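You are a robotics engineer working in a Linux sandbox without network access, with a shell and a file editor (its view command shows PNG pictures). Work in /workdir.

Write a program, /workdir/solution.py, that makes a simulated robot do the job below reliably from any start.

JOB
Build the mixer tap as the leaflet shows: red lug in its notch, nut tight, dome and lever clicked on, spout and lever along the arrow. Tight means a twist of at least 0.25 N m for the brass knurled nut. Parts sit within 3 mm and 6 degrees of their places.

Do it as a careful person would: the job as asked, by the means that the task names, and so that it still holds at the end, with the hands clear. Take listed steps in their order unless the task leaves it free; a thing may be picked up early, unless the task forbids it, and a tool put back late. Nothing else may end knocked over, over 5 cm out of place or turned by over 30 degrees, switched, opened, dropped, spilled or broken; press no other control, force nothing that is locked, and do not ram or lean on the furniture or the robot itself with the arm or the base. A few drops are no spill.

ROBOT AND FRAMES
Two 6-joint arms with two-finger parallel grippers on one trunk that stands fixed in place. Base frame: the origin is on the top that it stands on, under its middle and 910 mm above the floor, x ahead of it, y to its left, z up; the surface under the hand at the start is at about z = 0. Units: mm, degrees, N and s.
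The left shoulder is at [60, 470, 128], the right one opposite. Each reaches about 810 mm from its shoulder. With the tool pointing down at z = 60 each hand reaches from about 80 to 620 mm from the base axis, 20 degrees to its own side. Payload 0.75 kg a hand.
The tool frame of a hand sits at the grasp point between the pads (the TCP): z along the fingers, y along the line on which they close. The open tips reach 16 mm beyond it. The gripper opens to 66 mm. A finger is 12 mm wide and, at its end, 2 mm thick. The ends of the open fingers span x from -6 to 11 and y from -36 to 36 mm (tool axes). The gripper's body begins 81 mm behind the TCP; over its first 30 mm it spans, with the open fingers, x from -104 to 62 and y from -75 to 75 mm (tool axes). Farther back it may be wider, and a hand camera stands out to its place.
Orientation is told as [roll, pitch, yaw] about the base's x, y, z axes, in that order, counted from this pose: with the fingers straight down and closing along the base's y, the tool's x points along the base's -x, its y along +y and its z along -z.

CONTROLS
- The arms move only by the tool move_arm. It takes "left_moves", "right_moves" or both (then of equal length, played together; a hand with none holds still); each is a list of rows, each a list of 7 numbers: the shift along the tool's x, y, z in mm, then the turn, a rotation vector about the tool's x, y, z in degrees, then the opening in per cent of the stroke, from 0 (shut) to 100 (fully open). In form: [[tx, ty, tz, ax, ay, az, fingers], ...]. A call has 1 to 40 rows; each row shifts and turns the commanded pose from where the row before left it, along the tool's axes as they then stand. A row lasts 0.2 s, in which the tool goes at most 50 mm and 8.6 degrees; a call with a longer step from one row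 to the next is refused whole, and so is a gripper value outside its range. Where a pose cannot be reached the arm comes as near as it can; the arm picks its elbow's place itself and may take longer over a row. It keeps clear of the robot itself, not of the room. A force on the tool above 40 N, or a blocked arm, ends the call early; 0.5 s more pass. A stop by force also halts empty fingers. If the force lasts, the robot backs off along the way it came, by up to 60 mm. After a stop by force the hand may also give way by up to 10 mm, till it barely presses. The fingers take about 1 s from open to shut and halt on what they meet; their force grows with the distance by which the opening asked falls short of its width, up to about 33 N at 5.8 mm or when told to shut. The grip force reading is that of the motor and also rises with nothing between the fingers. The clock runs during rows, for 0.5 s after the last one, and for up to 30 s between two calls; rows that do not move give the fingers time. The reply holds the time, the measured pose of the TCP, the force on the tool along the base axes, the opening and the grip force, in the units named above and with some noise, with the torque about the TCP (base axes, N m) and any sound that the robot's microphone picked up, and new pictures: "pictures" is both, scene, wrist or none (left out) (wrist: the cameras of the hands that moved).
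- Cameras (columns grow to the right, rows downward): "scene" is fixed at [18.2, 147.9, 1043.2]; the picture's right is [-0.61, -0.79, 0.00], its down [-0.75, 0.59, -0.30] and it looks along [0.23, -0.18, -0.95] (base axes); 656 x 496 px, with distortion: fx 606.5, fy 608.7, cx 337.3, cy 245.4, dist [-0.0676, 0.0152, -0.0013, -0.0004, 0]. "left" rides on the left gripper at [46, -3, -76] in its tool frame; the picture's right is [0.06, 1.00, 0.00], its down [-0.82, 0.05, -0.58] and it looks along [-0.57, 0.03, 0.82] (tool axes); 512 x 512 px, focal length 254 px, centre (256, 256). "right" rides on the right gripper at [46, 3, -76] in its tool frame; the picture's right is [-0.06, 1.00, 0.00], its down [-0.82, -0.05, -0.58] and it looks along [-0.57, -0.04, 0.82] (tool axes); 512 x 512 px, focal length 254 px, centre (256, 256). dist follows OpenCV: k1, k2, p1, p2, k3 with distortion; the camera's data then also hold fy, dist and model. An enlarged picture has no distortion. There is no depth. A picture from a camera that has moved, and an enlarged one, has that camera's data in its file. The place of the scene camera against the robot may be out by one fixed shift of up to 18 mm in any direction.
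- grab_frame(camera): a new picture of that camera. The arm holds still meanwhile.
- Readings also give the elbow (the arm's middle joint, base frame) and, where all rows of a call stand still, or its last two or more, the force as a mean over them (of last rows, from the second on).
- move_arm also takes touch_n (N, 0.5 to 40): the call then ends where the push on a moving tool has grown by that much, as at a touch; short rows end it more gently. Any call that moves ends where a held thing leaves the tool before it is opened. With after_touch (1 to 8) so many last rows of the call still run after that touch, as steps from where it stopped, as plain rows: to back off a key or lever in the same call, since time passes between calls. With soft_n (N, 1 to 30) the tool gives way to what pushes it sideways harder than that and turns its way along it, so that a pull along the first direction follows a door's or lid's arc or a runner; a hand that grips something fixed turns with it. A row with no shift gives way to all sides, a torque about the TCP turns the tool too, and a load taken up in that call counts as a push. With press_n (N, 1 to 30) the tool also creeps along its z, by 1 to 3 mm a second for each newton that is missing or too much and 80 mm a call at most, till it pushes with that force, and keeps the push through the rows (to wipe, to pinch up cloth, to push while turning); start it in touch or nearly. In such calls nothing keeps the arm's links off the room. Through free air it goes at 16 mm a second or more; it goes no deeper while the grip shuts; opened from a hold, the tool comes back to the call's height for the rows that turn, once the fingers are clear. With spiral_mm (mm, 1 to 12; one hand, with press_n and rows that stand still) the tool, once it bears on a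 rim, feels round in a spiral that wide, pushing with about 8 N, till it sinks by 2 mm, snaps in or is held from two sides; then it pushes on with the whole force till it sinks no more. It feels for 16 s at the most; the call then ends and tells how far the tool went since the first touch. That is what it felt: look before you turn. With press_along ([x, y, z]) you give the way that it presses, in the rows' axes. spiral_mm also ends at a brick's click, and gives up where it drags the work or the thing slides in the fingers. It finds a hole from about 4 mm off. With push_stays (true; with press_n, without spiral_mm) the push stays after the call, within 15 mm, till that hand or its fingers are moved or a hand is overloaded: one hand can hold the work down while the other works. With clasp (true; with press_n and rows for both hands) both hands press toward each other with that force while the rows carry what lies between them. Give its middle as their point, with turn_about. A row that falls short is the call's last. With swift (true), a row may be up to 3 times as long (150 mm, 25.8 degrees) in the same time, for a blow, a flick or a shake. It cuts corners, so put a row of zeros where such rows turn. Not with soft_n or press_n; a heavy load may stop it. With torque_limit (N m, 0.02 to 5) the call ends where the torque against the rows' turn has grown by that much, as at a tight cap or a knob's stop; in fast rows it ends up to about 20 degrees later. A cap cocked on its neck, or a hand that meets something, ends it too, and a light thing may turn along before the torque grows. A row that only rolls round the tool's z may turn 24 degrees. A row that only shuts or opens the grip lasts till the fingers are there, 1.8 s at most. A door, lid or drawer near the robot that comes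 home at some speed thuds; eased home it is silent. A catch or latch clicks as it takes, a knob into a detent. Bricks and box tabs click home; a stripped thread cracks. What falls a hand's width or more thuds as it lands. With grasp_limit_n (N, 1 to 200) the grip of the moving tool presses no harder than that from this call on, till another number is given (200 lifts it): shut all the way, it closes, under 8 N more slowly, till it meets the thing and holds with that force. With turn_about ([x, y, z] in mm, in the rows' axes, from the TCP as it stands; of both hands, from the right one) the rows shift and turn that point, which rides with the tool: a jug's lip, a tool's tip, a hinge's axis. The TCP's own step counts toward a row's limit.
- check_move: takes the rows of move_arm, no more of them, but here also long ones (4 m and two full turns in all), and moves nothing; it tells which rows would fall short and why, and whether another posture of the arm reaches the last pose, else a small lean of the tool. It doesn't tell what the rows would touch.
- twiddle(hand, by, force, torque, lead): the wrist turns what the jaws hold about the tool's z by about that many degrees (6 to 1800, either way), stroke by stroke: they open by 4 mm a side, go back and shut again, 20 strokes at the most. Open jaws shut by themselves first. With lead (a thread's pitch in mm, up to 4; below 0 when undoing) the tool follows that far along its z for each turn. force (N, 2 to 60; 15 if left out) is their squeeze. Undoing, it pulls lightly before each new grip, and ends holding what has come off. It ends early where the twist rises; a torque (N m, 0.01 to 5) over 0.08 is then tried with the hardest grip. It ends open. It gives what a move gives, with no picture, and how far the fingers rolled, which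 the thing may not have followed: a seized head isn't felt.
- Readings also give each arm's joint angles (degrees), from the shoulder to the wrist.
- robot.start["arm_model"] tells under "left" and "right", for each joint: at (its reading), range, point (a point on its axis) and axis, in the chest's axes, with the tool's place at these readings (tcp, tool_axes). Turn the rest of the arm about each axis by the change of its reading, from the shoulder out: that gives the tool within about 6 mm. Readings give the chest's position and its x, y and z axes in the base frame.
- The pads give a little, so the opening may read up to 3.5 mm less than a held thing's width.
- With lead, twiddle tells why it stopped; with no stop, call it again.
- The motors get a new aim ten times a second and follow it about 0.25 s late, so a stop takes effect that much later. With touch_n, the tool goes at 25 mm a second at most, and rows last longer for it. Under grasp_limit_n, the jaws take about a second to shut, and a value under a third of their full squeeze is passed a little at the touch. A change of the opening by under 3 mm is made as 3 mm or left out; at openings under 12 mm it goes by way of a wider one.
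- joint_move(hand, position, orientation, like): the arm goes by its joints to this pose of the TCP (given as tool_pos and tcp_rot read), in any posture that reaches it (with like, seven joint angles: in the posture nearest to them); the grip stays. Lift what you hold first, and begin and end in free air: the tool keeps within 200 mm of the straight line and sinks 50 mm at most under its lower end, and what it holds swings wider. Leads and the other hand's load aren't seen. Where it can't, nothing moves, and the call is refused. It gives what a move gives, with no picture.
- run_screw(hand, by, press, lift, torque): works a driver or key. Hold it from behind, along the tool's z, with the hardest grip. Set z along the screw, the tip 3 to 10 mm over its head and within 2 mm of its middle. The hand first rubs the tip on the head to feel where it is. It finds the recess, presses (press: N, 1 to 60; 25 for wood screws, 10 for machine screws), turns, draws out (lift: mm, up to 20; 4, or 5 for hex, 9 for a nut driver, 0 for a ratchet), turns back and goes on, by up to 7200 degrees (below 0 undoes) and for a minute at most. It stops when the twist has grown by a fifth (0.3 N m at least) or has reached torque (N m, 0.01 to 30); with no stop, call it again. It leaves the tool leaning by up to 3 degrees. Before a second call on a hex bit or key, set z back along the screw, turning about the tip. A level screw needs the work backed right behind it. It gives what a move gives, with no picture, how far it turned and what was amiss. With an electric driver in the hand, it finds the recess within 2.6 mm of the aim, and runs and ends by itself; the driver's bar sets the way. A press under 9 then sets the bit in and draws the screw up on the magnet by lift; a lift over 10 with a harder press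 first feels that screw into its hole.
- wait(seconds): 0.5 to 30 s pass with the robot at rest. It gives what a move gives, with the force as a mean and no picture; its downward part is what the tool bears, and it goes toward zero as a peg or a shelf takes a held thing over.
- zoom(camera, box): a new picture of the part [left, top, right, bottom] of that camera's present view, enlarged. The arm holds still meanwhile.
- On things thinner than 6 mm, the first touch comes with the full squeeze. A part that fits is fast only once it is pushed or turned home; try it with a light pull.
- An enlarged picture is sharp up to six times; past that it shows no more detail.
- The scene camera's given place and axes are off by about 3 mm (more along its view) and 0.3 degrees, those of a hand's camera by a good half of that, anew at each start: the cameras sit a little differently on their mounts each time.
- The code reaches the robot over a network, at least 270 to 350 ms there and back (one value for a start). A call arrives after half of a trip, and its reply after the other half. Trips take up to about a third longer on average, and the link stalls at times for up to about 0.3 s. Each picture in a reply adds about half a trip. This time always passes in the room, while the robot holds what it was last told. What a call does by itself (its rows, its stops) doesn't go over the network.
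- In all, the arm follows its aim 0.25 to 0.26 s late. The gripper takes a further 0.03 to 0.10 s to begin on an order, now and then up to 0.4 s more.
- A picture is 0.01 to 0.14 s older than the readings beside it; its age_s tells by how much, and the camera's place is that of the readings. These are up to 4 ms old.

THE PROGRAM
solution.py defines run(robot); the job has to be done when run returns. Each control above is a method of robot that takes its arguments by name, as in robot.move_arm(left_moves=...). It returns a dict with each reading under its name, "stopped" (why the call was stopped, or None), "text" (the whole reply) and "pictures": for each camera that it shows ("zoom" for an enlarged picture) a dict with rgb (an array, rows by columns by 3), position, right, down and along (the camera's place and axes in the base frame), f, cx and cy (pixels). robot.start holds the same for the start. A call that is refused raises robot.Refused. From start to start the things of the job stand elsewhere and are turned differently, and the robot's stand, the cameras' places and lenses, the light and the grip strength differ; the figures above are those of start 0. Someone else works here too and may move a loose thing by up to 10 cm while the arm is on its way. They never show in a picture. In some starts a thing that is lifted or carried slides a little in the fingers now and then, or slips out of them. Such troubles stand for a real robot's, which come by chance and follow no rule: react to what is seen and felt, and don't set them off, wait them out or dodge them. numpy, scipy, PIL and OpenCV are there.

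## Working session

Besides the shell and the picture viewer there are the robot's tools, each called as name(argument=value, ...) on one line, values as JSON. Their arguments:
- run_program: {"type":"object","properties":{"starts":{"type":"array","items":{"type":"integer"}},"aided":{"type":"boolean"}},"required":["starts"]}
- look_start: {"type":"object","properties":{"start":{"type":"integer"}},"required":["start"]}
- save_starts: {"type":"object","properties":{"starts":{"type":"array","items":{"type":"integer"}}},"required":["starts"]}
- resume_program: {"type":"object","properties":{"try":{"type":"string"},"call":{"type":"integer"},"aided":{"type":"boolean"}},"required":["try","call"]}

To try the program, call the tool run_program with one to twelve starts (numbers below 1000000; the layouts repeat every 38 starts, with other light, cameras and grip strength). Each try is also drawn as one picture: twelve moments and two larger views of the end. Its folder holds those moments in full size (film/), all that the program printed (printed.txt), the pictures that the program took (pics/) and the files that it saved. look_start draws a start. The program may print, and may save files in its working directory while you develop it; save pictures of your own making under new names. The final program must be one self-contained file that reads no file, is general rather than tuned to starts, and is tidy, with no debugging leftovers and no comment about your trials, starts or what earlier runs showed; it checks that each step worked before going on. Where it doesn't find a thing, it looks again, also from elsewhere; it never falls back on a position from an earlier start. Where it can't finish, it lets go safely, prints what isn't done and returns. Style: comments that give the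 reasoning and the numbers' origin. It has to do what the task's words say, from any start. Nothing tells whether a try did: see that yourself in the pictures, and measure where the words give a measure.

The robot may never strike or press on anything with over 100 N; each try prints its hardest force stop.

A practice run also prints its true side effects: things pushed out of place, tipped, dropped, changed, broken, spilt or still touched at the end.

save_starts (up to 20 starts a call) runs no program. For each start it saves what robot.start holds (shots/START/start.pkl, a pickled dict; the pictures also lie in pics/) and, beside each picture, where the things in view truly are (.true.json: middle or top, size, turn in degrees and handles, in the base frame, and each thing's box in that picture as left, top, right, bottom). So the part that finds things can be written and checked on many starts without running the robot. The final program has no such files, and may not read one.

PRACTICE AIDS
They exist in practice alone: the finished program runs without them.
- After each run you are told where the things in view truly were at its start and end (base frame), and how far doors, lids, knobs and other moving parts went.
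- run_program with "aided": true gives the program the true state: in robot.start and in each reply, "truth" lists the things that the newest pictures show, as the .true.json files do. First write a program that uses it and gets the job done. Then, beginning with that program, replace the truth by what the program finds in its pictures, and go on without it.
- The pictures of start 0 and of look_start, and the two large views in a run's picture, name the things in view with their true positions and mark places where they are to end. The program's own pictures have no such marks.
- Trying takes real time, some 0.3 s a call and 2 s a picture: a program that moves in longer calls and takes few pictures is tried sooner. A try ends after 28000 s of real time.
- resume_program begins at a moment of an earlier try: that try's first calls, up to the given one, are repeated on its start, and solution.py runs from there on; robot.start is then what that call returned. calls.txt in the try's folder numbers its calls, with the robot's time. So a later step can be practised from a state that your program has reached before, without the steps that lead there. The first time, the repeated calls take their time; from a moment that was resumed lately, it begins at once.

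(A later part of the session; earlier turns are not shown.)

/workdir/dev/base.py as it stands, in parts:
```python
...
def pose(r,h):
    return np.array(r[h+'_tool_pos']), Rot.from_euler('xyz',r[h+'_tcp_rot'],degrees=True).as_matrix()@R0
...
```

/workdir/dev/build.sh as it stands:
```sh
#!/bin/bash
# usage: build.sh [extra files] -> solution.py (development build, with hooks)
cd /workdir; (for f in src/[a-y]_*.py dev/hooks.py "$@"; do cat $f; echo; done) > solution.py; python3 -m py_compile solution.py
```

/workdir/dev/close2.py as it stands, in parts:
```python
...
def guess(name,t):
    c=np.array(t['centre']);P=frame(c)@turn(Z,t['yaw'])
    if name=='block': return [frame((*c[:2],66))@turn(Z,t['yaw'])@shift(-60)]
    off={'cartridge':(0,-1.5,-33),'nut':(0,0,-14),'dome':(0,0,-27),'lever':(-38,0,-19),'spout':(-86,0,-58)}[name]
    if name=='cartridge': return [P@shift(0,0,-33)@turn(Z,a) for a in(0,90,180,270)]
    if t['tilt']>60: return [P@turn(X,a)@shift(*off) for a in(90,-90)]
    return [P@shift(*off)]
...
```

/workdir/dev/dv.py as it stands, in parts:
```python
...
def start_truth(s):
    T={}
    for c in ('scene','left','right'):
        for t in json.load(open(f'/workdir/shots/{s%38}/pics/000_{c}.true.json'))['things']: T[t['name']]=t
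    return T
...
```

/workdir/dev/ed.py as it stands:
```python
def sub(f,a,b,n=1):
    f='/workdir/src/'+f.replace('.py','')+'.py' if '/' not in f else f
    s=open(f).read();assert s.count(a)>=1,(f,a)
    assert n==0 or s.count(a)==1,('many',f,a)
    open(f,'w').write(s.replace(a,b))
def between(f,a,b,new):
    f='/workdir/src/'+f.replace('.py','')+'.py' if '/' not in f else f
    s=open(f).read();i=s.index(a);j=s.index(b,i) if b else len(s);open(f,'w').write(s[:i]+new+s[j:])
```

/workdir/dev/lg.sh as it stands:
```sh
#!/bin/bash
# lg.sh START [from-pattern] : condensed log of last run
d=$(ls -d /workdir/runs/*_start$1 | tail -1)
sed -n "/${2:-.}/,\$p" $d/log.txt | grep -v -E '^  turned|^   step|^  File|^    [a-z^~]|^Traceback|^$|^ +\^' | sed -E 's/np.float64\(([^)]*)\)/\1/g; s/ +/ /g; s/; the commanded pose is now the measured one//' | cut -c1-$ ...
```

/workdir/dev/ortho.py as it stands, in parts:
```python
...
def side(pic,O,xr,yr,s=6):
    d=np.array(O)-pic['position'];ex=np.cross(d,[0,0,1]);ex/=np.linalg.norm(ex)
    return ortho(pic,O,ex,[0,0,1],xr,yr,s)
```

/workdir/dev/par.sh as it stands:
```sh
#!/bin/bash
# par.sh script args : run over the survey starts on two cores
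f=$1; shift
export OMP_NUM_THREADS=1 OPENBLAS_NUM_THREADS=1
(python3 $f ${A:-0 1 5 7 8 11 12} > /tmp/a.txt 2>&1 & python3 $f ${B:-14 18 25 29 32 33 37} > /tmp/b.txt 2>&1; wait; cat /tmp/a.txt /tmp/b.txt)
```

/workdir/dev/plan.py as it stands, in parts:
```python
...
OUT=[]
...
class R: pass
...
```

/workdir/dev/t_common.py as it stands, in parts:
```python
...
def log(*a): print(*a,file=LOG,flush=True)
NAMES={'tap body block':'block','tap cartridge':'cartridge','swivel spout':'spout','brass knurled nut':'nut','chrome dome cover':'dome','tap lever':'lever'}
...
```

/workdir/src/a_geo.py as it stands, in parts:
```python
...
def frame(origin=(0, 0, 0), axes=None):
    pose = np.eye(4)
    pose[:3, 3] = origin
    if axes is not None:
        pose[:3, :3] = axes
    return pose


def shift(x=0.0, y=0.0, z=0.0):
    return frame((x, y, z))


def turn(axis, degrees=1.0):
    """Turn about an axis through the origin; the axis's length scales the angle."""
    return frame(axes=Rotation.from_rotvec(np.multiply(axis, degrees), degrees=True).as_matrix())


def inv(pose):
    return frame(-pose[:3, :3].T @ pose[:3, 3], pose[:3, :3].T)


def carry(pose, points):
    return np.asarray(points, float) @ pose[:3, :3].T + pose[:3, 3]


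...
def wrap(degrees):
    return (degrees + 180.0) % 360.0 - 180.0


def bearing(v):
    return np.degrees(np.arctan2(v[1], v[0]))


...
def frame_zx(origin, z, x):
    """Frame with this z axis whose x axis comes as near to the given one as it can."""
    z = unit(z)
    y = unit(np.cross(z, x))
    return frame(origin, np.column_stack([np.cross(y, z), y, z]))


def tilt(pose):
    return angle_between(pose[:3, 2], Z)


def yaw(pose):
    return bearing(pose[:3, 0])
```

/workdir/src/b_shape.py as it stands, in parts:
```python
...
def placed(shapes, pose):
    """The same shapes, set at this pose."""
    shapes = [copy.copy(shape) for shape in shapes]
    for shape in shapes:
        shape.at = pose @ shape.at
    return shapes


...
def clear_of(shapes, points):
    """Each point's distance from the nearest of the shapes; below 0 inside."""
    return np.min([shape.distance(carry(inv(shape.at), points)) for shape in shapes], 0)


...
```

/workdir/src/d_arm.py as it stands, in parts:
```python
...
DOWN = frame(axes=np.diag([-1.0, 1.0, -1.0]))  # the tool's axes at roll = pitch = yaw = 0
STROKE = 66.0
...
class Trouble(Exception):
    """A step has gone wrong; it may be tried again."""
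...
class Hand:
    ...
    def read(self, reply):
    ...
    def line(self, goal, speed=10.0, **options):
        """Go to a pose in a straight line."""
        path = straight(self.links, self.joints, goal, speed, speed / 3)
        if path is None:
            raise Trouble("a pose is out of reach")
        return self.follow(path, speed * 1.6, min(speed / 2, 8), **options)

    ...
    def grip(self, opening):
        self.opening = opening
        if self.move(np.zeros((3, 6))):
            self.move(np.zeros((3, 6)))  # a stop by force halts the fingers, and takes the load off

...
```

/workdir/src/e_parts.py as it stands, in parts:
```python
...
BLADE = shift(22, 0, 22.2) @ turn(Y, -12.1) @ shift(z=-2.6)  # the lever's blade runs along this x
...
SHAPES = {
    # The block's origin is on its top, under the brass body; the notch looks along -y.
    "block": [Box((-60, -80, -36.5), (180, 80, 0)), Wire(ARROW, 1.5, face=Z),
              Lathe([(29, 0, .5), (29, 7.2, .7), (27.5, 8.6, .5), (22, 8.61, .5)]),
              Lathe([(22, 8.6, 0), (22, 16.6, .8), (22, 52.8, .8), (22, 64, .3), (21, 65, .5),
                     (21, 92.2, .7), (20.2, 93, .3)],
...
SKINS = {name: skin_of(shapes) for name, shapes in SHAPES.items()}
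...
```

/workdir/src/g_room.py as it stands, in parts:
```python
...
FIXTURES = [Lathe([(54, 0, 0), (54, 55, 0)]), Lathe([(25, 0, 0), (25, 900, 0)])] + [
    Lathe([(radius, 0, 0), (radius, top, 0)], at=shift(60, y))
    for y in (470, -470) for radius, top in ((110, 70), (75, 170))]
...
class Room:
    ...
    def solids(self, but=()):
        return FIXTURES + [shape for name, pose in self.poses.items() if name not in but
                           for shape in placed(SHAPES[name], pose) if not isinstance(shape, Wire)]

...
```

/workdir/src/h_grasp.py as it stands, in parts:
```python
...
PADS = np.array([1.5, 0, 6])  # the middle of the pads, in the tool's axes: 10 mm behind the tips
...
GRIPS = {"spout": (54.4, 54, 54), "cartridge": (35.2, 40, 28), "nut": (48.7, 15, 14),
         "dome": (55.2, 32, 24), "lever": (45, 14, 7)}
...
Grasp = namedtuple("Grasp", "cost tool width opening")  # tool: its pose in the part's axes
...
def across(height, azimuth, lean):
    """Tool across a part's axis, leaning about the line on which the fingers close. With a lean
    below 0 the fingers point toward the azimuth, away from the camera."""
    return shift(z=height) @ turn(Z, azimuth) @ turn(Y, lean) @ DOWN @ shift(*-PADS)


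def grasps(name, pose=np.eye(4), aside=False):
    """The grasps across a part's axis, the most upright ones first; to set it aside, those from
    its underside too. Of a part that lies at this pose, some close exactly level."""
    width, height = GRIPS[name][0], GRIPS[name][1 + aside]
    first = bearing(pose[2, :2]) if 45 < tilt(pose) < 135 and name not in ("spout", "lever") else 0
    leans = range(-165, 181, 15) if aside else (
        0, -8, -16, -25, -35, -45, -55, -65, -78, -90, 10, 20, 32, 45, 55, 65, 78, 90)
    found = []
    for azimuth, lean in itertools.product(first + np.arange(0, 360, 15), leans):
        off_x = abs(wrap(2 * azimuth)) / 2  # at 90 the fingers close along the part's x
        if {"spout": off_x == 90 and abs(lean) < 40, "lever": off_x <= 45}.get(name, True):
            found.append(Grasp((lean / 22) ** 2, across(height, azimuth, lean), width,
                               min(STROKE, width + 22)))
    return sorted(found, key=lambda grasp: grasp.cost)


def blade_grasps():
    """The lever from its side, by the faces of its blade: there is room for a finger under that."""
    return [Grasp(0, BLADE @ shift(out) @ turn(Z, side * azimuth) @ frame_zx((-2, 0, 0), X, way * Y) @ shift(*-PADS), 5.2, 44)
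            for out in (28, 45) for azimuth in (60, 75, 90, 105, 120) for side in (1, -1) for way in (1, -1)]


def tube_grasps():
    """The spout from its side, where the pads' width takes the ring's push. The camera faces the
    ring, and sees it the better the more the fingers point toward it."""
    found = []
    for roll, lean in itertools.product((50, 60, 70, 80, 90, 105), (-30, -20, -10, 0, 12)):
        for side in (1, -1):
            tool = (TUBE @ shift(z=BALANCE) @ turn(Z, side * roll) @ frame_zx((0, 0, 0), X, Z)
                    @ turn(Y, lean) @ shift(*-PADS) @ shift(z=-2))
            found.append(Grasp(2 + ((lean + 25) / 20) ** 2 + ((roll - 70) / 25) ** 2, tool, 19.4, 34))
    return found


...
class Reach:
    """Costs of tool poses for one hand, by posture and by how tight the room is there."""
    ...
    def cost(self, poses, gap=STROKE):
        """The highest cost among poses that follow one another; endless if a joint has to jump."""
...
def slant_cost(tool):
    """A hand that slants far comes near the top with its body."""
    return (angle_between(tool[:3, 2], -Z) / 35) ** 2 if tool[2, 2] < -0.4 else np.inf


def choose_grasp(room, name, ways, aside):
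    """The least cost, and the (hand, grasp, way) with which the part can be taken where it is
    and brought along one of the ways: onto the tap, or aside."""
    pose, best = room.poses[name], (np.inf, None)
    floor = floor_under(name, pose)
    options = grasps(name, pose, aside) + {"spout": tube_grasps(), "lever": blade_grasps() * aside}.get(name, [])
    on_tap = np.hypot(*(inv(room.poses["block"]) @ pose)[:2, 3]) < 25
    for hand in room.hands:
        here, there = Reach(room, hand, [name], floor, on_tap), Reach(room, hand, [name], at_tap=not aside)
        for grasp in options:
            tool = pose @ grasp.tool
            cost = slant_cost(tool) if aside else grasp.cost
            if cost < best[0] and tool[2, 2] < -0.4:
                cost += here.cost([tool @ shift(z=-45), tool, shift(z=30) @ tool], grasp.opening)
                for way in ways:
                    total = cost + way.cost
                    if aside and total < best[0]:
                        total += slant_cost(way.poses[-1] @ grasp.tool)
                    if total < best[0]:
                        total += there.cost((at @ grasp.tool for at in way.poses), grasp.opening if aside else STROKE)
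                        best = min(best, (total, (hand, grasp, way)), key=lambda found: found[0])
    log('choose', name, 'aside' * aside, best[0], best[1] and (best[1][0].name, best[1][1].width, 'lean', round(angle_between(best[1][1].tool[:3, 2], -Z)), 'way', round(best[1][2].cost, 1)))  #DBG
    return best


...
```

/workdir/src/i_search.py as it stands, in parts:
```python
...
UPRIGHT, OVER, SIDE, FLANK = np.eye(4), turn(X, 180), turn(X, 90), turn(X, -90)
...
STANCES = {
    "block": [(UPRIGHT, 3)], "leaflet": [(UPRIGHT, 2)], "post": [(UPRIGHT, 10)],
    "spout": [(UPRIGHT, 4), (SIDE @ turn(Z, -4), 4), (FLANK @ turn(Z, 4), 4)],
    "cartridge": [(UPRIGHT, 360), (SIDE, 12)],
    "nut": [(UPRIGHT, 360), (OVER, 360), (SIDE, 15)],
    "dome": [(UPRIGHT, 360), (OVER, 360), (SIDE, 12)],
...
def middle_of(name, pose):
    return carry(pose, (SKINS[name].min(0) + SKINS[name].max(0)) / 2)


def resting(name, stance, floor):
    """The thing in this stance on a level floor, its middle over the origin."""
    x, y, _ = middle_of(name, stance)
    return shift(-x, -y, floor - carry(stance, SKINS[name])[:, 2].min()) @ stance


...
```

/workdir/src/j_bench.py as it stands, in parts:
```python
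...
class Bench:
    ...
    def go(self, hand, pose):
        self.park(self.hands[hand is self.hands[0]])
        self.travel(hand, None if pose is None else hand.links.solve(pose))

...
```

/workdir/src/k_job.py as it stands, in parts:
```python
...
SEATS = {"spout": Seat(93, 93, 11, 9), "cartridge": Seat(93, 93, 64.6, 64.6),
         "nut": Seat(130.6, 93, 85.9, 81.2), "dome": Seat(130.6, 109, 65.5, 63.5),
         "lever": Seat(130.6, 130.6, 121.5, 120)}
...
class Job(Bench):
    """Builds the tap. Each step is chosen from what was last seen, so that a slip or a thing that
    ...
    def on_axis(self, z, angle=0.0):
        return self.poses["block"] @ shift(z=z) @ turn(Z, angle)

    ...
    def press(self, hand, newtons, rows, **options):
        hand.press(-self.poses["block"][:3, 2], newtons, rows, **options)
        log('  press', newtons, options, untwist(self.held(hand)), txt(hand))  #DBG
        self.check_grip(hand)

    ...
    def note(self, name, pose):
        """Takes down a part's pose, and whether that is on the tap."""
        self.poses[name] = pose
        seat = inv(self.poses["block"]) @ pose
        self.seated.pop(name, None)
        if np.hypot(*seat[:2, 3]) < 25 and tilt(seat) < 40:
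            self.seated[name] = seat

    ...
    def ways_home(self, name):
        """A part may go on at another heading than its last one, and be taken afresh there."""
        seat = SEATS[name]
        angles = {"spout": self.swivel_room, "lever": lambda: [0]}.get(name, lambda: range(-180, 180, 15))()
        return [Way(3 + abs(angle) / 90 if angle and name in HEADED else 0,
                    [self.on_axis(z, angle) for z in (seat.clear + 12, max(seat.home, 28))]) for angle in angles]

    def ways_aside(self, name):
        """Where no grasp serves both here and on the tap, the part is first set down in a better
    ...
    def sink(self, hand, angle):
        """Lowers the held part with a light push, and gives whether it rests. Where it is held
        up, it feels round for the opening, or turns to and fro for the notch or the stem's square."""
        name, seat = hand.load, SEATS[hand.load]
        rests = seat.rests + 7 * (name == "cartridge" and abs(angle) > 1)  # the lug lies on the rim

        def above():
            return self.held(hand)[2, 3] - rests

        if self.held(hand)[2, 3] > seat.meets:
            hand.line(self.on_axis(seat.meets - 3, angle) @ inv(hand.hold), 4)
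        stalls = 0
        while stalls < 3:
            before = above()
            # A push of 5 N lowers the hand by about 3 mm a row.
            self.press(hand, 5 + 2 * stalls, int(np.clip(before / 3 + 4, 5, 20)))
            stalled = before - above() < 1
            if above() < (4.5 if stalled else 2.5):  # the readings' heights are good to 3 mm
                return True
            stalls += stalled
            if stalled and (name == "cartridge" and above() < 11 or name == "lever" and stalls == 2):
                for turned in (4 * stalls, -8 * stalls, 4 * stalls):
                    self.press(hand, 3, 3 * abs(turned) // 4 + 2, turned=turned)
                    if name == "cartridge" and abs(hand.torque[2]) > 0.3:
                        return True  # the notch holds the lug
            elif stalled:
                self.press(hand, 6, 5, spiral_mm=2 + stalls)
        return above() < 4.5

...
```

```bash
cd /workdir; W=260 dev/lg.sh 10 '===== cartridge' | sed '/===== nut/q'; grep -h 'check cartridge' runs/02[0-3]*/log.txt | sed -E 's/.*\] \[/[/' 
```

```text
===== cartridge 222.9 344.7
choose cartridge 1.09 ('right', 35.2, 'lean', 16, 'way', 0)
 refit cartridge 0.65 352 1 [-2.71 2.87 -0.78 -0.42 0.47 0.78]
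 shut cartridge t=362.6 gap=33.6 F=[1.3 3.4 2.7] T=[-0.22 0.05 0. ]
 refit cartridge 0.68 303 1 [-0.87 0.19 0.36 -0.15 0.26 0.03]
 refit cartridge 0.59 306 1 [-0.72 -1.07 -5.29 -0.73 0.71 -1.57]
 block 0.47 834 1 top moved [-0.04 -0.21 0.37] [0.33 0.62 0.2 ]
 above [-0.27 -0.22 95.38 0.11 0.2 -0.04] t=378.3 gap=33.3 F=[1.4 1.2 0.8] T=[-0.04 0.04 -0.01]
 press 5 {} [-0.59 -0.33 74.03 -0.22 -0.23 0.01] t=383.0 gap=33.3 F=[0.7 3.3 3.4] T=[-0.08 0. 0. ]
 press 5 {} [-0.58 -0.28 73.94 -0.28 -0.31 0.04] t=385.2 gap=33.3 F=[0.5 3.4 5.5] T=[-0.05 0. 0. ]
 press 3 {'turned': np.int64(4)} [-0.14 -0.57 74.05 -0.38 -0.85 -3.23] t=387.0 gap=33.3 F=[0.8 0.6 4.1] T=[ 0.07 -0.2 0.1 ]
 press 3 {'turned': np.int64(-8)} [ 0.11 -0.32 71.34 0.03 -0.22 3.86] t=389.4 gap=33.3 F=[1.2 3.8 1.2] T=[-0.08 0.06 -0.01]
 press 3 {'turned': np.int64(4)} [-0.06 -0.13 70.34 -0.01 -0.3 3.48] t=391.3 gap=33.3 F=[1.4 3. 6.7] T=[-0.16 0.03 0.43]
 press 1 {} [ 0.23 0.23 70.25 0.03 -0.43 3. ] t=393.7 gap=33.3 F=[2.1 2.1 2.3] T=[-0.08 0.02 0.42]
 !! t=395.3 gap=57.3 F=[0. 0.2 0.3] T=[-0.02 0.01 -0.01] None ["right hand out of reach, approached as far as the arm can: row 1 (row 1: the arm can't take that pose from this posture; short by 0.0 mm and 3.0 degrees)"]
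 block 0.48 2748 1 top moved [ 0.21 0.19 -0.16] [-0.33 -0.54 -0.18]
 red 0.68 -0.0
check cartridge 0.47 [(0.51, 161), (0.34, 129), (0.46, 167), (0.61, 39), (0.59, 59)] [ 0.19 0.23 65.43 0.37 0.23 -4.94]
===== nut 222.9 405.9
[ 0.3   0.09 65.15 -0.16 -0.22  1.53]
[ 0.53 -0.05 64.84 -0.2   0.06 -4.  ]
[-0.28  0.52 64.58  0.3   0.24 -1.11]
[ 0.15 -0.08 65.97  0.23 -0.06 -2.04]
[ 0.51  0.59 64.63 -0.29 -0.09 -1.14]
[  -0.23    0.46   71.01   -1.04    5.62 -159.28]
[-0.32  0.19 64.64 -0.04 -0.1  -2.4 ]
[ 0.19  0.23 65.43  0.37  0.23 -4.94]
[-0.8  -0.49 65.43  0.91  0.23 -0.67]
[-0.03 -0.52 64.58 -0.15  0.08  0.31]
[ -0.73  -0.81  71.16  -3.9    1.91 -44.7 ]
[-0.02 -0.49 64.77  0.03 -0.11 -1.41]
[ 0.45  0.38 64.77  0.13  0.11  0.56]
```

```bash
cd /workdir; cat > /tmp/e.py <<'EOF'
exec(open('/workdir/dev/ed.py').read())
sub('k_job','''                        return True  # the notch holds the lug
''','''                        # The notch holds the lug, with some 4 degrees of play to either side.
                        self.press(hand, 3, 6, turned=-6 * np.sign(turned))
                        return True
''')
EOF
python3 /tmp/e.py
cat > dev/chaos.py <<'EOF'
# development only: lets each listed part fall once on its way to the tap, to practise the recovery
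DROP={'cartridge':1,'nut':1,'dome':1,'lever':1}
_hover=Job.hover
def hover(self,hand,angle):
    n=hand.load
    if DROP.get(n):
        DROP[n]-=1
        rng=np.random.default_rng(int(hand.reply['time_s']*10))
        goal=self.on_axis(SEATS[n].clear+12,angle)@inv(hand.hold);f=rng.uniform(0.1,0.6)
        at=hand.pose[:3,3]*(1-f)+goal[:3,3]*f;at[2]=rng.uniform(130,170)
        reach=Reach(self.room,hand,margin=10)
        for k in range(300):
            P=frame(at)@turn(Z,rng.uniform(0,360))@turn(Y,rng.uniform(-85,85))@turn(X,rng.uniform(-60,60))@DOWN
            if tilt(P@hand.hold)>95-k/4 and reach.cost([P])<6 and clear_of(self.room.solids([n]),carry(P@hand.hold,SKINS[n])).min()>20: break
        else: P=frame(at,hand.pose[:3,:3])
        self.go(hand,P);log('CHAOS drop',n,at,tilt(P@hand.hold))
        hand.grip(STROKE);hand.line(shift(z=20)@hand.pose@shift(z=-20),10);hand.grip(0)
        raise Trouble('the held thing left the tool')
    return _hover(self,hand,angle)
Job.hover=hover
EOF
dev/build.sh dev/chaos.py
```

```text
(no output)
```

run_program(starts=[1,3,4,6])

```text
start 1: the program ran to its end; ended at 622 s after 237 calls; force stops 0; side effects: none; picture: runs/024_start1/film.png
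truly, at the start (base frame, mm): tap body block middle [330.0, -11.0, 84.0], turned 6.0 degrees; tap cartridge middle [170.0, -59.0, 42.0], turned 93.0 degrees; swivel spout middle [256.0, -276.0, 27.0], turned -92.0 degrees; brass knurled nut middle [435.0, 355.0, 19.0], turned -5.0 degrees; chrome dome cover middle [132.0, 79.0, 33.0], turned -169.0 degrees; tap lever middle [322.0, 352.0, 19.0], turned -34.0 degrees; tap parts board middle [296.0, 0.0, 40.0], turned -90.0 degrees; tap leaflet middle [589.0, 30.0, 133.0], turned -86.0 degrees
truly, at the end (base frame, mm): tap body block middle [330.0, -11.0, 84.0], turned 6.0 degrees; tap cartridge middle [67.0, -46.0, 18.0], turned 177.0 degrees; swivel spout middle [356.0, -8.0, 133.0], turned 6.0 degrees; brass knurled nut middle [435.0, 355.0, 19.0], turned -5.0 degrees; chrome dome cover middle [132.0, 79.0, 33.0], turned -169.0 degrees; tap lever middle [322.0, 352.0, 19.0], turned -34.0 degrees
Stopped: the cartridge is not home. Not done: cartridge, nut, dome, lever.

start 3: the program ran to its end; ended at 1152 s after 453 calls; force stops 0; side effects: none; picture: runs/024_start3/film.png
truly, at the start (base frame, mm): tap body block middle [202.0, -11.0, 84.0], turned -16.0 degrees; tap cartridge middle [143.0, 239.0, 42.0], turned -71.0 degrees; swivel spout middle [255.0, -177.0, 67.0], turned -1.0 degrees; brass knurled nut middle [248.0, 340.0, 23.0], turned 142.0 degrees; chrome dome cover middle [159.0, 359.0, 36.0], turned -164.0 degrees; tap lever middle [340.0, 247.0, 28.0], turned -93.0 degrees; tap parts board middle [255.0, 23.0, 40.0], turned -91.0 degrees; tap leaflet middle [598.0, -81.0, 133.0], turned -89.0 degrees
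truly, at the end (base frame, mm): tap body block middle [191.0, -9.0, 84.0], turned -16.0 degrees; tap cartridge middle [133.0, 6.0, 164.0], turned -16.0 degrees; swivel spout middle [216.0, -15.0, 133.0], turned -15.0 degrees; brass knurled nut middle [133.0, 8.0, 161.0], turned -49.0 degrees; chrome dome cover middle [133.0, 8.0, 157.0], turned -105.0 degrees; tap lever middle [170.0, -3.0, 205.0], turned -16.0 degrees
The tap is built.

start 4: the program ran to its end; ended at 600 s after 224 calls; force stops 0; side effects: none; picture: runs/024_start4/film.png
truly, at the start (base frame, mm): tap body block middle [226.0, -80.0, 84.0], turned -178.0 degrees; tap cartridge middle [318.0, 94.0, 42.0], turned -14.0 degrees; swivel spout middle [273.0, -244.0, 33.0], turned 168.0 degrees; brass knurled nut middle [393.0, 350.0, 19.0], turned -12.0 degrees; chrome dome cover middle [279.0, 181.0, 36.0], turned -86.0 degrees; tap lever middle [230.0, 386.0, 19.0], turned -17.0 degrees; tap parts board middle [288.0, -14.0, 40.0], turned -86.0 degrees; tap leaflet middle [595.0, -3.0, 133.0], turned -82.0 degrees
truly, at the end (base frame, mm): tap body block middle [226.0, -79.0, 84.0], turned -178.0 degrees; tap cartridge middle [296.0, 25.0, 28.0], turned -122.0 degrees; swivel spout middle [200.0, -80.0, 133.0], turned -178.0 degrees; brass knurled nut middle [393.0, 350.0, 19.0], turned -12.0 degrees; chrome dome cover middle [279.0, 181.0, 36.0], turned -86.0 degrees; tap lever middle [230.0, 386.0, 19.0], turned -17.0 degrees
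Stopped: the cartridge is not home. Not done: cartridge, nut, dome, lever.

start 6: the program ran to its end; ended at 1439 s after 537 calls; force stops 0; side effects: tap dome on the floor; picture: runs/024_start6/film.png
truly, at the start (base frame, mm): tap body block middle [218.0, 26.0, 84.0], turned -23.0 degrees; tap cartridge middle [226.0, 185.0, 42.0], turned -92.0 degrees; swivel spout middle [307.0, -290.0, 30.0], turned 174.0 degrees; brass knurled nut middle [197.0, 324.0, 23.0], turned -85.0 degrees; chrome dome cover middle [104.0, 329.0, 33.0], turned -121.0 degrees; tap lever middle [343.0, 255.0, 28.0], turned 64.0 degrees; tap parts board middle [251.0, -2.0, 40.0], turned -90.0 degrees; tap leaflet middle [566.0, -10.0, 133.0], turned -91.0 degrees
truly, at the end (base frame, mm): tap body block middle [217.0, 23.0, 84.0], turned -23.0 degrees; tap cartridge middle [162.0, 45.0, 164.0], turned -22.0 degrees; swivel spout middle [241.0, 14.0, 133.0], turned -22.0 degrees; brass knurled nut middle [162.0, 46.0, 161.0], turned 81.0 degrees; tap lever middle [343.0, 254.0, 28.0], turned 64.0 degrees
Stopped: the dome is nowhere to be seen. Not done: dome, lever.
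```

```bash
cd /workdir; cat > dev/brief.sh <<'EOF'
#!/bin/bash
# brief.sh START [from] : very short log
W=${W:-150} /workdir/dev/lg.sh "$1" "${2:-===== spout}" | grep -v -E '^ block|^ recognise|^ press|^ refit|^ shut|^ red|^ hang|^ above|^ deeper|^ stroke|heard|^ ~|run_path|torque grew|it sank' | sed -E 's/\[\(0[^]]*\)\]//' | uniq
EOF
chmod +x dev/brief.sh; for s in 1 4; do echo "== $s"; dev/brief.sh $s '===== cart' | head -14; done; for s in 3 6; do echo "== $s"; dev/brief.sh $s '===== cart'; done
```

```text
== 1
===== cartridge 346.8 291.7
choose cartridge 0.37 ('right', 35.2, 'lean', 8, 'way', 0)
CHAOS drop cartridge [205.78 -49.74 138.36] 77.11
TROUBLE Trouble('the held thing left the tool')
inspect cartridge 0.52 0.56 832 mid [ 80. -44. 18.] tilt 89 yaw 179
choose cartridge 13.4 ('right', 35.2, 'lean', 65, 'way', 0)
choose cartridge aside inf None
 !! t=429.2 gap=57.6 F=[ 0.1 -3.1 0.6] T=[-0.11 0.03 -0.07] None ["right hand out of reach, approached as far as the arm can: row 4 (row 4: the arm wo
TROUBLE Trouble('the robot keeps its arm from going there')
inspect cartridge 0.54 0.61 790 mid [ 80. -44. 17.] tilt 89 yaw 179
choose cartridge inf None
choose cartridge aside inf None
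TROUBLE Trouble('neither hand can take the cartridge')
inspect cartridge 0.59 0.65 832 mid [ 80. -45. 17.] tilt 88 yaw -180
== 4
===== cartridge 210.0 320.9
choose cartridge 1.68 ('right', 35.2, 'lean', 20, 'way', 0)
CHAOS drop cartridge [305.1 39.73 139.85] 96.6
TROUBLE Trouble('the held thing left the tool')
inspect cartridge 0.66 0.71 726 mid [291. 26. 31.] tilt 89 yaw -122
choose cartridge inf None
choose cartridge aside inf None
TROUBLE Trouble('neither hand can take the cartridge')
inspect cartridge 0.71 0.74 732 mid [291. 26. 31.] tilt 89 yaw -122
choose cartridge inf None
choose cartridge aside inf None
TROUBLE Trouble('neither hand can take the cartridge')
inspect cartridge 0.65 0.69 772 mid [291. 26. 31.] tilt 89 yaw -121
choose cartridge inf None
== 3
===== cartridge 251.2 313.6
choose cartridge 0.05 ('left', 35.2, 'lean', 0, 'way', 0)
CHAOS drop cartridge [144.07 206.44 153.34] 86.19
TROUBLE Trouble('the held thing left the tool')
inspect cartridge 0.56 0.62 646 mid [137. 179. 26.] tilt 90 yaw -114
choose cartridge 6.5 ('left', 35.2, 'lean', 45, 'way', 0)
check cartridge 0.49  [ 0.71 -0.03 65.22 -0.32 0.37 1.65]
===== nut 436.0 320.6
choose nut 0.76 ('left', 48.7, 'lean', 0, 'way', 0)
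CHAOS drop nut [213.73 236.85 133.18] 77.05
TROUBLE Trouble('the held thing left the tool')
inspect nut 0.35 0.35 593 mid [286. 379. 81.] tilt 107 yaw 4
inspect nut 0.68 0.68 789 mid [166. 218. 24.] tilt 179 yaw -90
choose nut inf None
choose nut aside 16.14 ('left', 48.7, 'lean', 150, 'way', 8.8)
TROUBLE Missing('nut')
inspect nut 0.06 0.06 705 mid [162. 215. 27.] tilt 143 yaw -89
inspect nut 0.63 0.63 808 mid [262. 200. 22.] tilt 179 yaw -90
choose nut inf None
choose nut aside 18.93 ('left', 48.7, 'lean', 150, 'way', 9.2)
inspect nut 0.74 0.74 611 mid [264. 205. 32.] tilt 90 yaw 74
choose nut 5.46 ('left', 48.7, 'lean', 32, 'way', 0)
check nut 0.65  [ 0.16 0.16 85.42 0.19 0.49 90.29]
stroke nut -300 350.01 ('left', 'lean', 8.0, 'arc', -300)
check nut 0.69  [ 0.25 0.16 80.8 0.24 0.53 145.46]
===== dome 893.6 320.6
choose dome 0.37 ('left', 55.2, 'lean', 10, 'way', 0)
TROUBLE Trouble('the left arm finds no clear way')
inspect dome 0.64 0.64 645 mid [156. 363. 38.] tilt 1 yaw -90
choose dome 0.44 ('left', 55.2, 'lean', 10, 'way', 0)
check dome 0.57  [ 0.34 0.1 64.09 -0.42 0.31 -14.27]
===== lever 1011.4 320.6
choose lever 1.8 ('left', 45, 'lean', 0, 'way', 0)
CHAOS drop lever [247.09 163.02 160.13] 86.78
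TROUBLE Trouble('the held thing left the tool')
inspect lever 0.69 0.7 1056 mid [222. 137. 27.] tilt 1 yaw 111
choose lever 2.47 ('left', 45, 'lean', 0, 'way', 0)
check lever 0.6  [ 0.53 0.68 118.67 0.95 0.08 0.79]
check spout 0.48  [-0.62 0.38 9.62 -0.71 0.76 0.83]
== 6
===== cartridge 601.9 525.3
choose cartridge 0.1 ('left', 35.2, 'lean', 0, 'way', 0)
CHAOS drop cartridge [201.91 125.8 167.13] 84.95
TROUBLE Trouble('the held thing left the tool')
inspect cartridge 0.39 0.49 609 mid [150. 255. 25.] tilt 89 yaw 32
choose cartridge 12.64 ('left', 35.2, 'lean', 65, 'way', 0)
choose cartridge aside 6.99 ('left', 35.2, 'lean', 60, 'way', 0)
inspect cartridge 0.51 0.55 752 mid [313. 46. 99.] tilt 1 yaw 18
choose cartridge 0.52 ('left', 35.2, 'lean', 8, 'way', 0)
check cartridge 0.46  [ 0.26 0.39 64.55 0.3 0.61 -1.57]
===== nut 754.3 525.3
choose nut 0.89 ('left', 48.7, 'lean', 0, 'way', 0)
CHAOS drop nut [183.82 204.9 132.9 ] 75.91
TROUBLE Trouble('the held thing left the tool')
inspect nut 0.58 0.58 808 mid [240. 212. 22.] tilt 180 yaw -90
choose nut inf None
choose nut aside 18.44 ('left', 48.7, 'lean', 150, 'way', 10.4)
inspect nut 0.7 0.7 631 mid [150. 233. 32.] tilt 90 yaw 105
choose nut 4.51 ('left', 48.7, 'lean', 32, 'way', 0)
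check nut 0.53  [ 0.22 -0.12 84.87 0.75 0.59 60.51]
stroke nut -300 352.66 ('left', 'lean', 0.0, 'arc', -300)
check nut 0.52  [ 0.17 -0.39 80.18 0.2 1.53 165.2 ]
===== dome 1099.0 525.3
choose dome 1.01 ('left', 55.2, 'lean', 20, 'way', 0)
CHAOS drop dome [138.28 179.74 146.71] 91.93
TROUBLE Trouble('the held thing left the tool')
inspect dome 0.31 0.31 515 mid [167. 365. 37.] tilt 89 yaw 1
inspect dome 0.39 0.39 511 mid [137. 310. 11.] tilt 78 yaw -179
inspect dome 0.27 0.27 559 mid [145. 296. 95.] tilt 100 yaw -180
inspect dome 0.08 0.08 359 mid [ 59. 300. 40.] tilt 105 yaw -7
inspect dome 0.26 0.27 510 mid [298. -81. 88.] tilt 80 yaw 70
inspect dome 0.27 0.27 534 mid [ 376. -204. 32.] tilt 75 yaw 84
inspect dome 0.33 0.33 539 mid [ 378. -156. 27.] tilt 75 yaw 93
inspect dome 0.13 0.14 440 mid [ 375. -159. 95.] tilt 108 yaw 92
inspect dome 0.2 0.2 468 mid [483. 48. 94.] tilt 109 yaw 153
inspect dome 0.07 0.07 488 mid [291. -71. 87.] tilt 92 yaw 56
inspect dome 0.13 0.14 614 mid [367. -25. 11.] tilt 123 yaw -27
inspect dome 0.28 0.28 534 mid [ 361. -211. 49.] tilt 90 yaw 1
```

```bash
cd /workdir; W=130 dev/lg.sh 3 '===== spout' | grep -E '^ block|=====|^ stroke|refit nut' | awk '/block/{ if (($7+0)>1.5||($8+0)>1.5 || 1) print; next} {print}' | cut -c1-100 | sed -n '1,200p' | grep -v 'refit' | sed -n '8,60p'
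```

```text
 block 0.45 816 1 top moved [ 0.07 -0.93 -0.51] [-0.64 -0.07 -0.2 ]
 block 0.54 2335 1 top moved [0.34 1.17 0.16] [0.6 0.28 0.18]
 stroke -300 300 [-3.05 0.1 84.85 0.77 0.67 60.48] t=725.4 gap=47.3 F=[-3. 10.6 -0.5] T=[-0.01 -0.15
 stroke -300 600 [-4.1 -0.58 84.63 0.64 0.65 59.65] t=776.2 gap=46.5 F=[-3.8 12.1 -2.9] T=[-0.37 0.2
 stroke -299 899 [-3.99 -0.87 83.19 0.23 0.35 60.59] t=829.1 gap=46.2 F=[-2.3 10.5 -5.9] T=[ 0.01 -0
 stroke -209 1109 [ 0.33 -0.75 80.21 0.69 0.04 145.46] t=880.8 gap=46.2 F=[-1.9 8.1 -0.2] T=[ 0.15 -
 block 0.56 2218 1 top moved [0.04 0.4 0.02] [ 0.06 -0.01 -0.53]
===== dome 893.6 320.6
 block 0.53 628 1 top moved [ 0.19 -0.96 -0.04] [-0.33 0.09 -0.07]
 block 0.52 1836 1 top moved [-0.41 0.19 0.19] [ 0.32 -0.19 0.12]
===== lever 1011.4 320.6
 block 0.54 569 1 top moved [ 0.35 -1.36 0.27] [ 0.06 0.27 -0.25]
 block 0.36 1665 1 top moved [ 0.17 1.5 -0.07] [-0.06 -0.4 -0.22]
 block 0.42 1741 1 top moved [-0.37 -0.24 1.04] [ 0.22 -0.1 0.34]
```

```bash
cd /workdir; W=160 dev/lg.sh 1 '===== cart' | grep -A1 'out of reach' | head -3;  grep -h 'out of reach' runs/024_start1/log.txt | head -2 | cut -c100-500; cat dev/showp.py | head -30
```

```text
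 !! t=429.2 gap=57.6 F=[ 0.1 -3.1 0.6] T=[-0.11 0.03 -0.07] None ["right hand out of reach, approached as far as the arm can: row 4 (row 4: the arm would meet t
 ~~~~~~~~~^^^^^^^^^^^^^^^^^^^^^
proached as far as the arm can: row 4 (row 4: the arm would meet the robot's body; short by 6.0 mm and 0.0 degrees)"]
exec(open('/workdir/dev/dv.py').read())
def untab(d):
    v=View(d,d['pose']);v.free=np.unpackbits(d['free'])[:v.rgb.shape[0]*v.rgb.shape[1]].reshape(v.rgb.shape[:2]);return v
def loadp(r):
    if not str(r).count('_'): r=lastrun(r)
    elif not r.startswith('/'): r='/workdir/runs/'+r
    P=[]
    with open(r+'/pics.pkl','rb') as f:
        try:
            while True:
                x=pickle.load(f);P+=x if isinstance(x,list) else [x]
        except EOFError: pass
    return P
if __name__=='__main__':
    P=loadp(sys.argv[1])
    if len(sys.argv)==2: print([(i,p[0]) for i,p in enumerate(P)]);sys.exit()
    idx=[]
    for a in sys.argv[2].split(','):
        if a[0].isalpha(): idx+=[i for i,p in enumerate(P) if a in p[0]]
        elif '-' in a[1:]: idx+=range(int(a.split('-')[0]),min(int(a.split('-')[1])+1,len(P)))
        else: idx.append(int(a)%len(P))
    sz=int(sys.argv[3]) if len(sys.argv)>3 else 400
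    ims=[]
    for i in idx:
        im=cv2.resize(overlay(untab(P[i][1]),[(SHAPES[n],T) for n,T in P[i][2]],1,.6),(sz,sz),interpolation=cv2.INTER_AREA);cv2.putText(im,f'{i} {P[i][0]}',(3,14),0,.5,(0,255,0),1);ims.append(im)
    grid(ims,1600//sz,'p')
```

```bash
cd /workdir; cat > /tmp/e.py <<'EOF'
exec(open('/workdir/dev/ed.py').read())
between('h_grasp','def grasps(name','def tube_grasps','''def serves(name, azimuth, lean):
    """Whether the fingers keep off the spout's tube and the lever's blade."""
    off_x = abs(wrap(2 * azimuth)) / 2  # at 90 they close along the part's x
    return {"spout": off_x == 90 and abs(lean) < 40, "lever": off_x <= 45}.get(name, True)


def azimuths(name, pose):
    """Of a round part that lies at this pose, some grasps close exactly level."""
    level = 45 < tilt(pose) < 135 and name not in ("spout", "lever")
    return bearing(pose[2, :2]) * level + np.arange(0, 360, 15)


def grasps(name, pose=np.eye(4)):
    """The grasps across a part's axis that serve on the tap, the most upright ones first."""
    width, height, _ = GRIPS[name]
    return [Grasp((lean / 22) ** 2, across(height, azimuth, lean), width, min(STROKE, width + 22))
            for lean in (0, -8, 10, -16, 20, -25, 32, -35, 45, -45, 55, -55, 65, -65, 78, -78, 90, -90)
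            for azimuth in azimuths(name, pose) if serves(name, azimuth, lean)]


def loose_grasps(name, pose):
    """The grasps with which a part is only moved about: from any side, and for tight corners also
    with a narrow opening, by the cartridge's stem, or by two flat faces."""
    width, _, height = GRIPS[name]
    holds = [(0, height, width, min(STROKE, width + 22)), (4, height, width, width + 9)]
    holds += [(5, 58, 10.5, 24)] * (name == "cartridge")
    found = [Grasp(cost, across(z, azimuth, lean), wide, opening) for cost, z, wide, opening in holds
             for lean in range(-165, 181, 15) for azimuth in azimuths(name, pose) if serves(name, azimuth, lean)]
    # The cost, the middle between the faces, the pads' distance from there, and the width.
    faces = {"nut": [(3, shift(z=14), 20, 28)], "dome": [(3, shift(z=27), 22, 54.5)],
             "lever": [(0, BLADE @ shift(out), 2, 5.2) for out in (28, 45)]}.get(name, [])
    for (cost, middle, off, wide), azimuth, side in itertools.product(faces, azimuths(name, pose), (Y, -Y)):
        if name != "lever" or abs(wrap(2 * azimuth)) >= 120:
            tool = middle @ turn(Z, azimuth) @ frame_zx((-off, 0, 0), X, side) @ shift(*-PADS)
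            found.append(Grasp(cost, tool, wide, np.clip(wide + 11, 44, STROKE)))
    return found


''')
sub('h_grasp','''    options = grasps(name, pose, aside) + {"spout": tube_grasps(), "lever": blade_grasps() * aside}.get(name, [])
''','''    options = (loose_grasps if aside else grasps)(name, pose) + (tube_grasps() if name == "spout" else [])
''')
sub('h_grasp','''            cost = slant_cost(tool) if aside else grasp.cost
''','''            cost = grasp.cost + (slant_cost(tool) if aside else 0)
''')
EOF
python3 /tmp/e.py; dev/build.sh; cat > dev/plan3.py <<'EOF'
exec(open('/workdir/dev/plan.py').read().split('for s in')[0])
# parts that have come to rest against the block or the robot's foot
rng=np.random.default_rng(int(sys.argv[1]))
for it in range(int(sys.argv[2])):
    s=int(rng.integers(38));r=R();r.start=pickle.load(open(f'/workdir/shots/{s}/start.pkl','rb'));T={NAMES.get(k,k):v for k,v in start_truth(s).items()}
    j=Job(r);OUT.clear();t0=time.time()
    for n in T:
        if n!='board': j.poses[n+"'s room"*(n=='leaflet')]=guess(n,T[n])[0]
    j.poses['post']=frame((*T['board']['centre'][:2],9))@turn(Z,T['board']['yaw'])@shift(202,103) if 'board' in T else shift(392,-212,9)
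    n=['cartridge','nut','cartridge','dome','lever'][it%5]
    for m in SEATS:
        if m==n: break
        j.note(m,j.on_axis(SEATS[m].home))
    st=STANCES[n][n=='cartridge':];st=st[int(rng.integers(len(st)))][0]
    while True:
        xy=rng.uniform((50,-280),(440,280));P=shift(*xy)@turn(Z,rng.uniform(0,360))@resting(n,st@turn(Z,rng.uniform(0,360)*(n=='cartridge')),9*(xy[0]>150))
        pts=carry(P,SKINS[n])
        g=[min(clear_of(S,pts+k*Z).min() for k in (0,25)) for S in (j.room.solids([n]),placed(SHAPES['block'],j.poses['block']),FIXTURES)]
        if g[0]>0 and min(g[1:])<8: break
    j.poses[n]=P;res=[]
    for k in range(4):
        cc,c=choose_grasp(j.room,n,j.ways_home(n),False)
        if cc>12:
            oc,o=choose_grasp(j.room,n,j.ways_aside(n),True)
            if o is not None and (c is None or oc<cc+3 and not k):
                E=o[2].poses[-1];res.append('aside%.0f(%s w%.0f/%.0f t%.0f d%.0f)'%(oc,o[0].name[0],o[1].width,o[1].opening,tilt(E),np.linalg.norm(middle_of(n,E)[:2]-middle_of(n,j.poses[n])[:2])))
                if n=='lever':
                    m=middle_of(n,E)
                    if tilt(E)<50: E=shift(*m[:2])@turn(Z,yaw(E))@resting(n,UPRIGHT,9)
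                    elif tilt(E)<125: E=shift(*m[:2])@turn(Z,yaw(E))@resting(n,STANCES[n][2+int((frame_zx((0,0,0),Z,E[:3,0])[:3,1]@E[:3,2])>0)][0],9)
                j.poses[n]=E;continue
        res.append('home%.0f'%cc if c else 'NONE');break
    print(s,n,xy.round(),'t%.0f'%tilt(P),'gaps %.0f %.0f'%tuple(g[1:]),*res,'%.0fs'%(time.time()-t0),flush=True)
EOF
A="1 20" B="2 20" dev/par.sh dev/plan3.py
```

```text
17 cartridge [353.  63.] t90 gaps 8 280 NONE 1s
19 nut [ 281. -134.] t90 gaps 4 230 aside14(r w28/44 t90 d90) home4 1s
20 cartridge [392. -16.] t90 gaps 6 303 aside17(l w10/24 t90 d90) home7 1s
31 dome [372. 138.] t180 gaps 6 316 aside15(l w55/66 t90 d90) home5 2s
13 lever [130. -82.] t90 gaps 8 81 aside5(r w5/44 t35 d0) home2 1s
37 cartridge [ 89. -13.] t90 gaps 13 7 NONE 1s
4 nut [301.  35.] t90 gaps 5 224 aside24(r w28/44 t90 d180) home11 1s
37 cartridge [357.   1.] t90 gaps 0 269 aside12(r w10/24 t0 d169) home1 1s
37 dome [128.  74.] t90 gaps 6 66 aside12(l w55/66 t90 d180) home5 1s
0 lever [363. -21.] t0 gaps 1 296 NONE 1s
18 cartridge [92. 11.] t90 gaps 21 6 NONE 1s
15 nut [ 154. -172.] t90 gaps 1 153 aside12(r w49/66 t90 d90) home5 1s
28 cartridge [131.  -7.] t90 gaps 3 60 NONE 1s
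23 dome [ 92. -17.] t90 gaps 54 1 aside10(r w55/66 t0 d193) home1 2s
0 lever [ 253. -189.] t173 gaps 0 173 aside19(r w45/66 t90 d0) aside6(r w5/44 t35 d0) home3 3s
18 cartridge [ 114. -191.] t90 gaps 3 142 home8 0s
25 nut [  63. -104.] t180 gaps 6 45 aside21(r w49/66 t90 d180) home5 1s
27 cartridge [150.  29.] t90 gaps 7 66 NONE 1s
32 dome [ 289. -187.] t90 gaps 4 224 home7 0s
29 lever [ 197. -125.] t90 gaps 6 171 aside7(r w5/44 t35 d0) home2 1s
31 cartridge [ 334. -175.] t90 gaps 7 273 NONE 1s
9 nut [373.  -1.] t0 gaps 2 297 home3 0s
24 cartridge [394.  33.] t90 gaps 8 309 aside13(l w35/57 t90 d180) home11 1s
18 dome [ 163. -221.] t180 gaps 4 134 aside19(r w55/66 t90 d90) home7 1s
31 lever [ 329. -147.] t90 gaps 2 256 NONE 1s
24 cartridge [ 91. -21.] t90 gaps 75 6 aside8(r w35/57 t0 d179) home1 2s
1 nut [367. 105.] t0 gaps 7 305 home3 0s
4 cartridge [235.  40.] t90 gaps 7 166 aside12(l w35/57 t90 d90) home10 1s
29 dome [258. 151.] t0 gaps 4 218 home3 0s
10 lever [261. 101.] t90 gaps 6 191 aside7(l w5/44 t35 d0) NONE 2s
35 cartridge [226. 170.] t90 gaps 2 197 aside24(l w35/57 t90 d180) home9 1s
35 nut [411. -39.] t0 gaps 2 336 home4 0s
5 cartridge [339. -91.] t90 gaps 2 265 NONE 1s
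29 dome [337.  91.] t180 gaps 3 267 NONE 1s
7 lever [385. 156.] t0 gaps 6 301 home2 0s
21 cartridge [123. -70.] t90 gaps 7 55 home18 1s
36 nut [172. 131.] t0 gaps 0 138 home2 0s
9 cartridge [103. -67.] t90 gaps 1 33 aside10(r w10/24 t0 d120) home0 2s
18 dome [136.  31.] t0 gaps 7 58 home1 0s
9 lever [ 98. -68.] t90 gaps 3 28 NONE 1s
```

run_program(starts=[46,47,49,51,52,53,54,55])

```text
start 46: the simulator could not run this start; take another

start 47: the simulator could not run this start; take another

start 49: the simulator could not run this start; take another

start 51: the simulator could not run this start; take another

start 52: the simulator could not run this start; take another

start 53: the simulator could not run this start; take another

start 54: the program did not end by itself; ended at 81 s after 39 calls; force stops 0; side effects: none; picture: runs/025_start54/film.png
truly, at the start (base frame, mm): tap body block middle [198.0, 45.0, 84.0], turned 173.0 degrees; tap cartridge middle [258.0, -106.0, 42.0], turned -14.0 degrees; swivel spout middle [273.0, -266.0, 25.0], turned 96.0 degrees; brass knurled nut middle [170.0, 261.0, 23.0], turned 16.0 degrees; chrome dome cover middle [242.0, 205.0, 36.0], turned -88.0 degrees; tap lever middle [336.0, 307.0, 28.0], turned -120.0 degrees; tap parts board middle [245.0, 10.0, 40.0], turned -88.0 degrees; tap leaflet middle [564.0, 26.0, 133.0], turned -95.0 degrees
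truly, at the end (base frame, mm): tap body block middle [198.0, 45.0, 84.0], turned 173.0 degrees; tap cartridge middle [258.0, -106.0, 42.0], turned -14.0 degrees; swivel spout middle [273.0, -266.0, 25.0], turned 96.0 degrees; brass knurled nut middle [170.0, 261.0, 23.0], turned 16.0 degrees; chrome dome cover middle [242.0, 205.0, 36.0], turned -88.0 degrees; tap lever middle [336.0, 307.0, 28.0], turned -120.0 degrees; tap parts board middle [245.0, 10.0, 40.0], turned -88.0 degrees; tap leaflet middle [564.0, 26.0, 133.0], turned -95.0 degrees

start 55: the simulator could not run this start; take another
```

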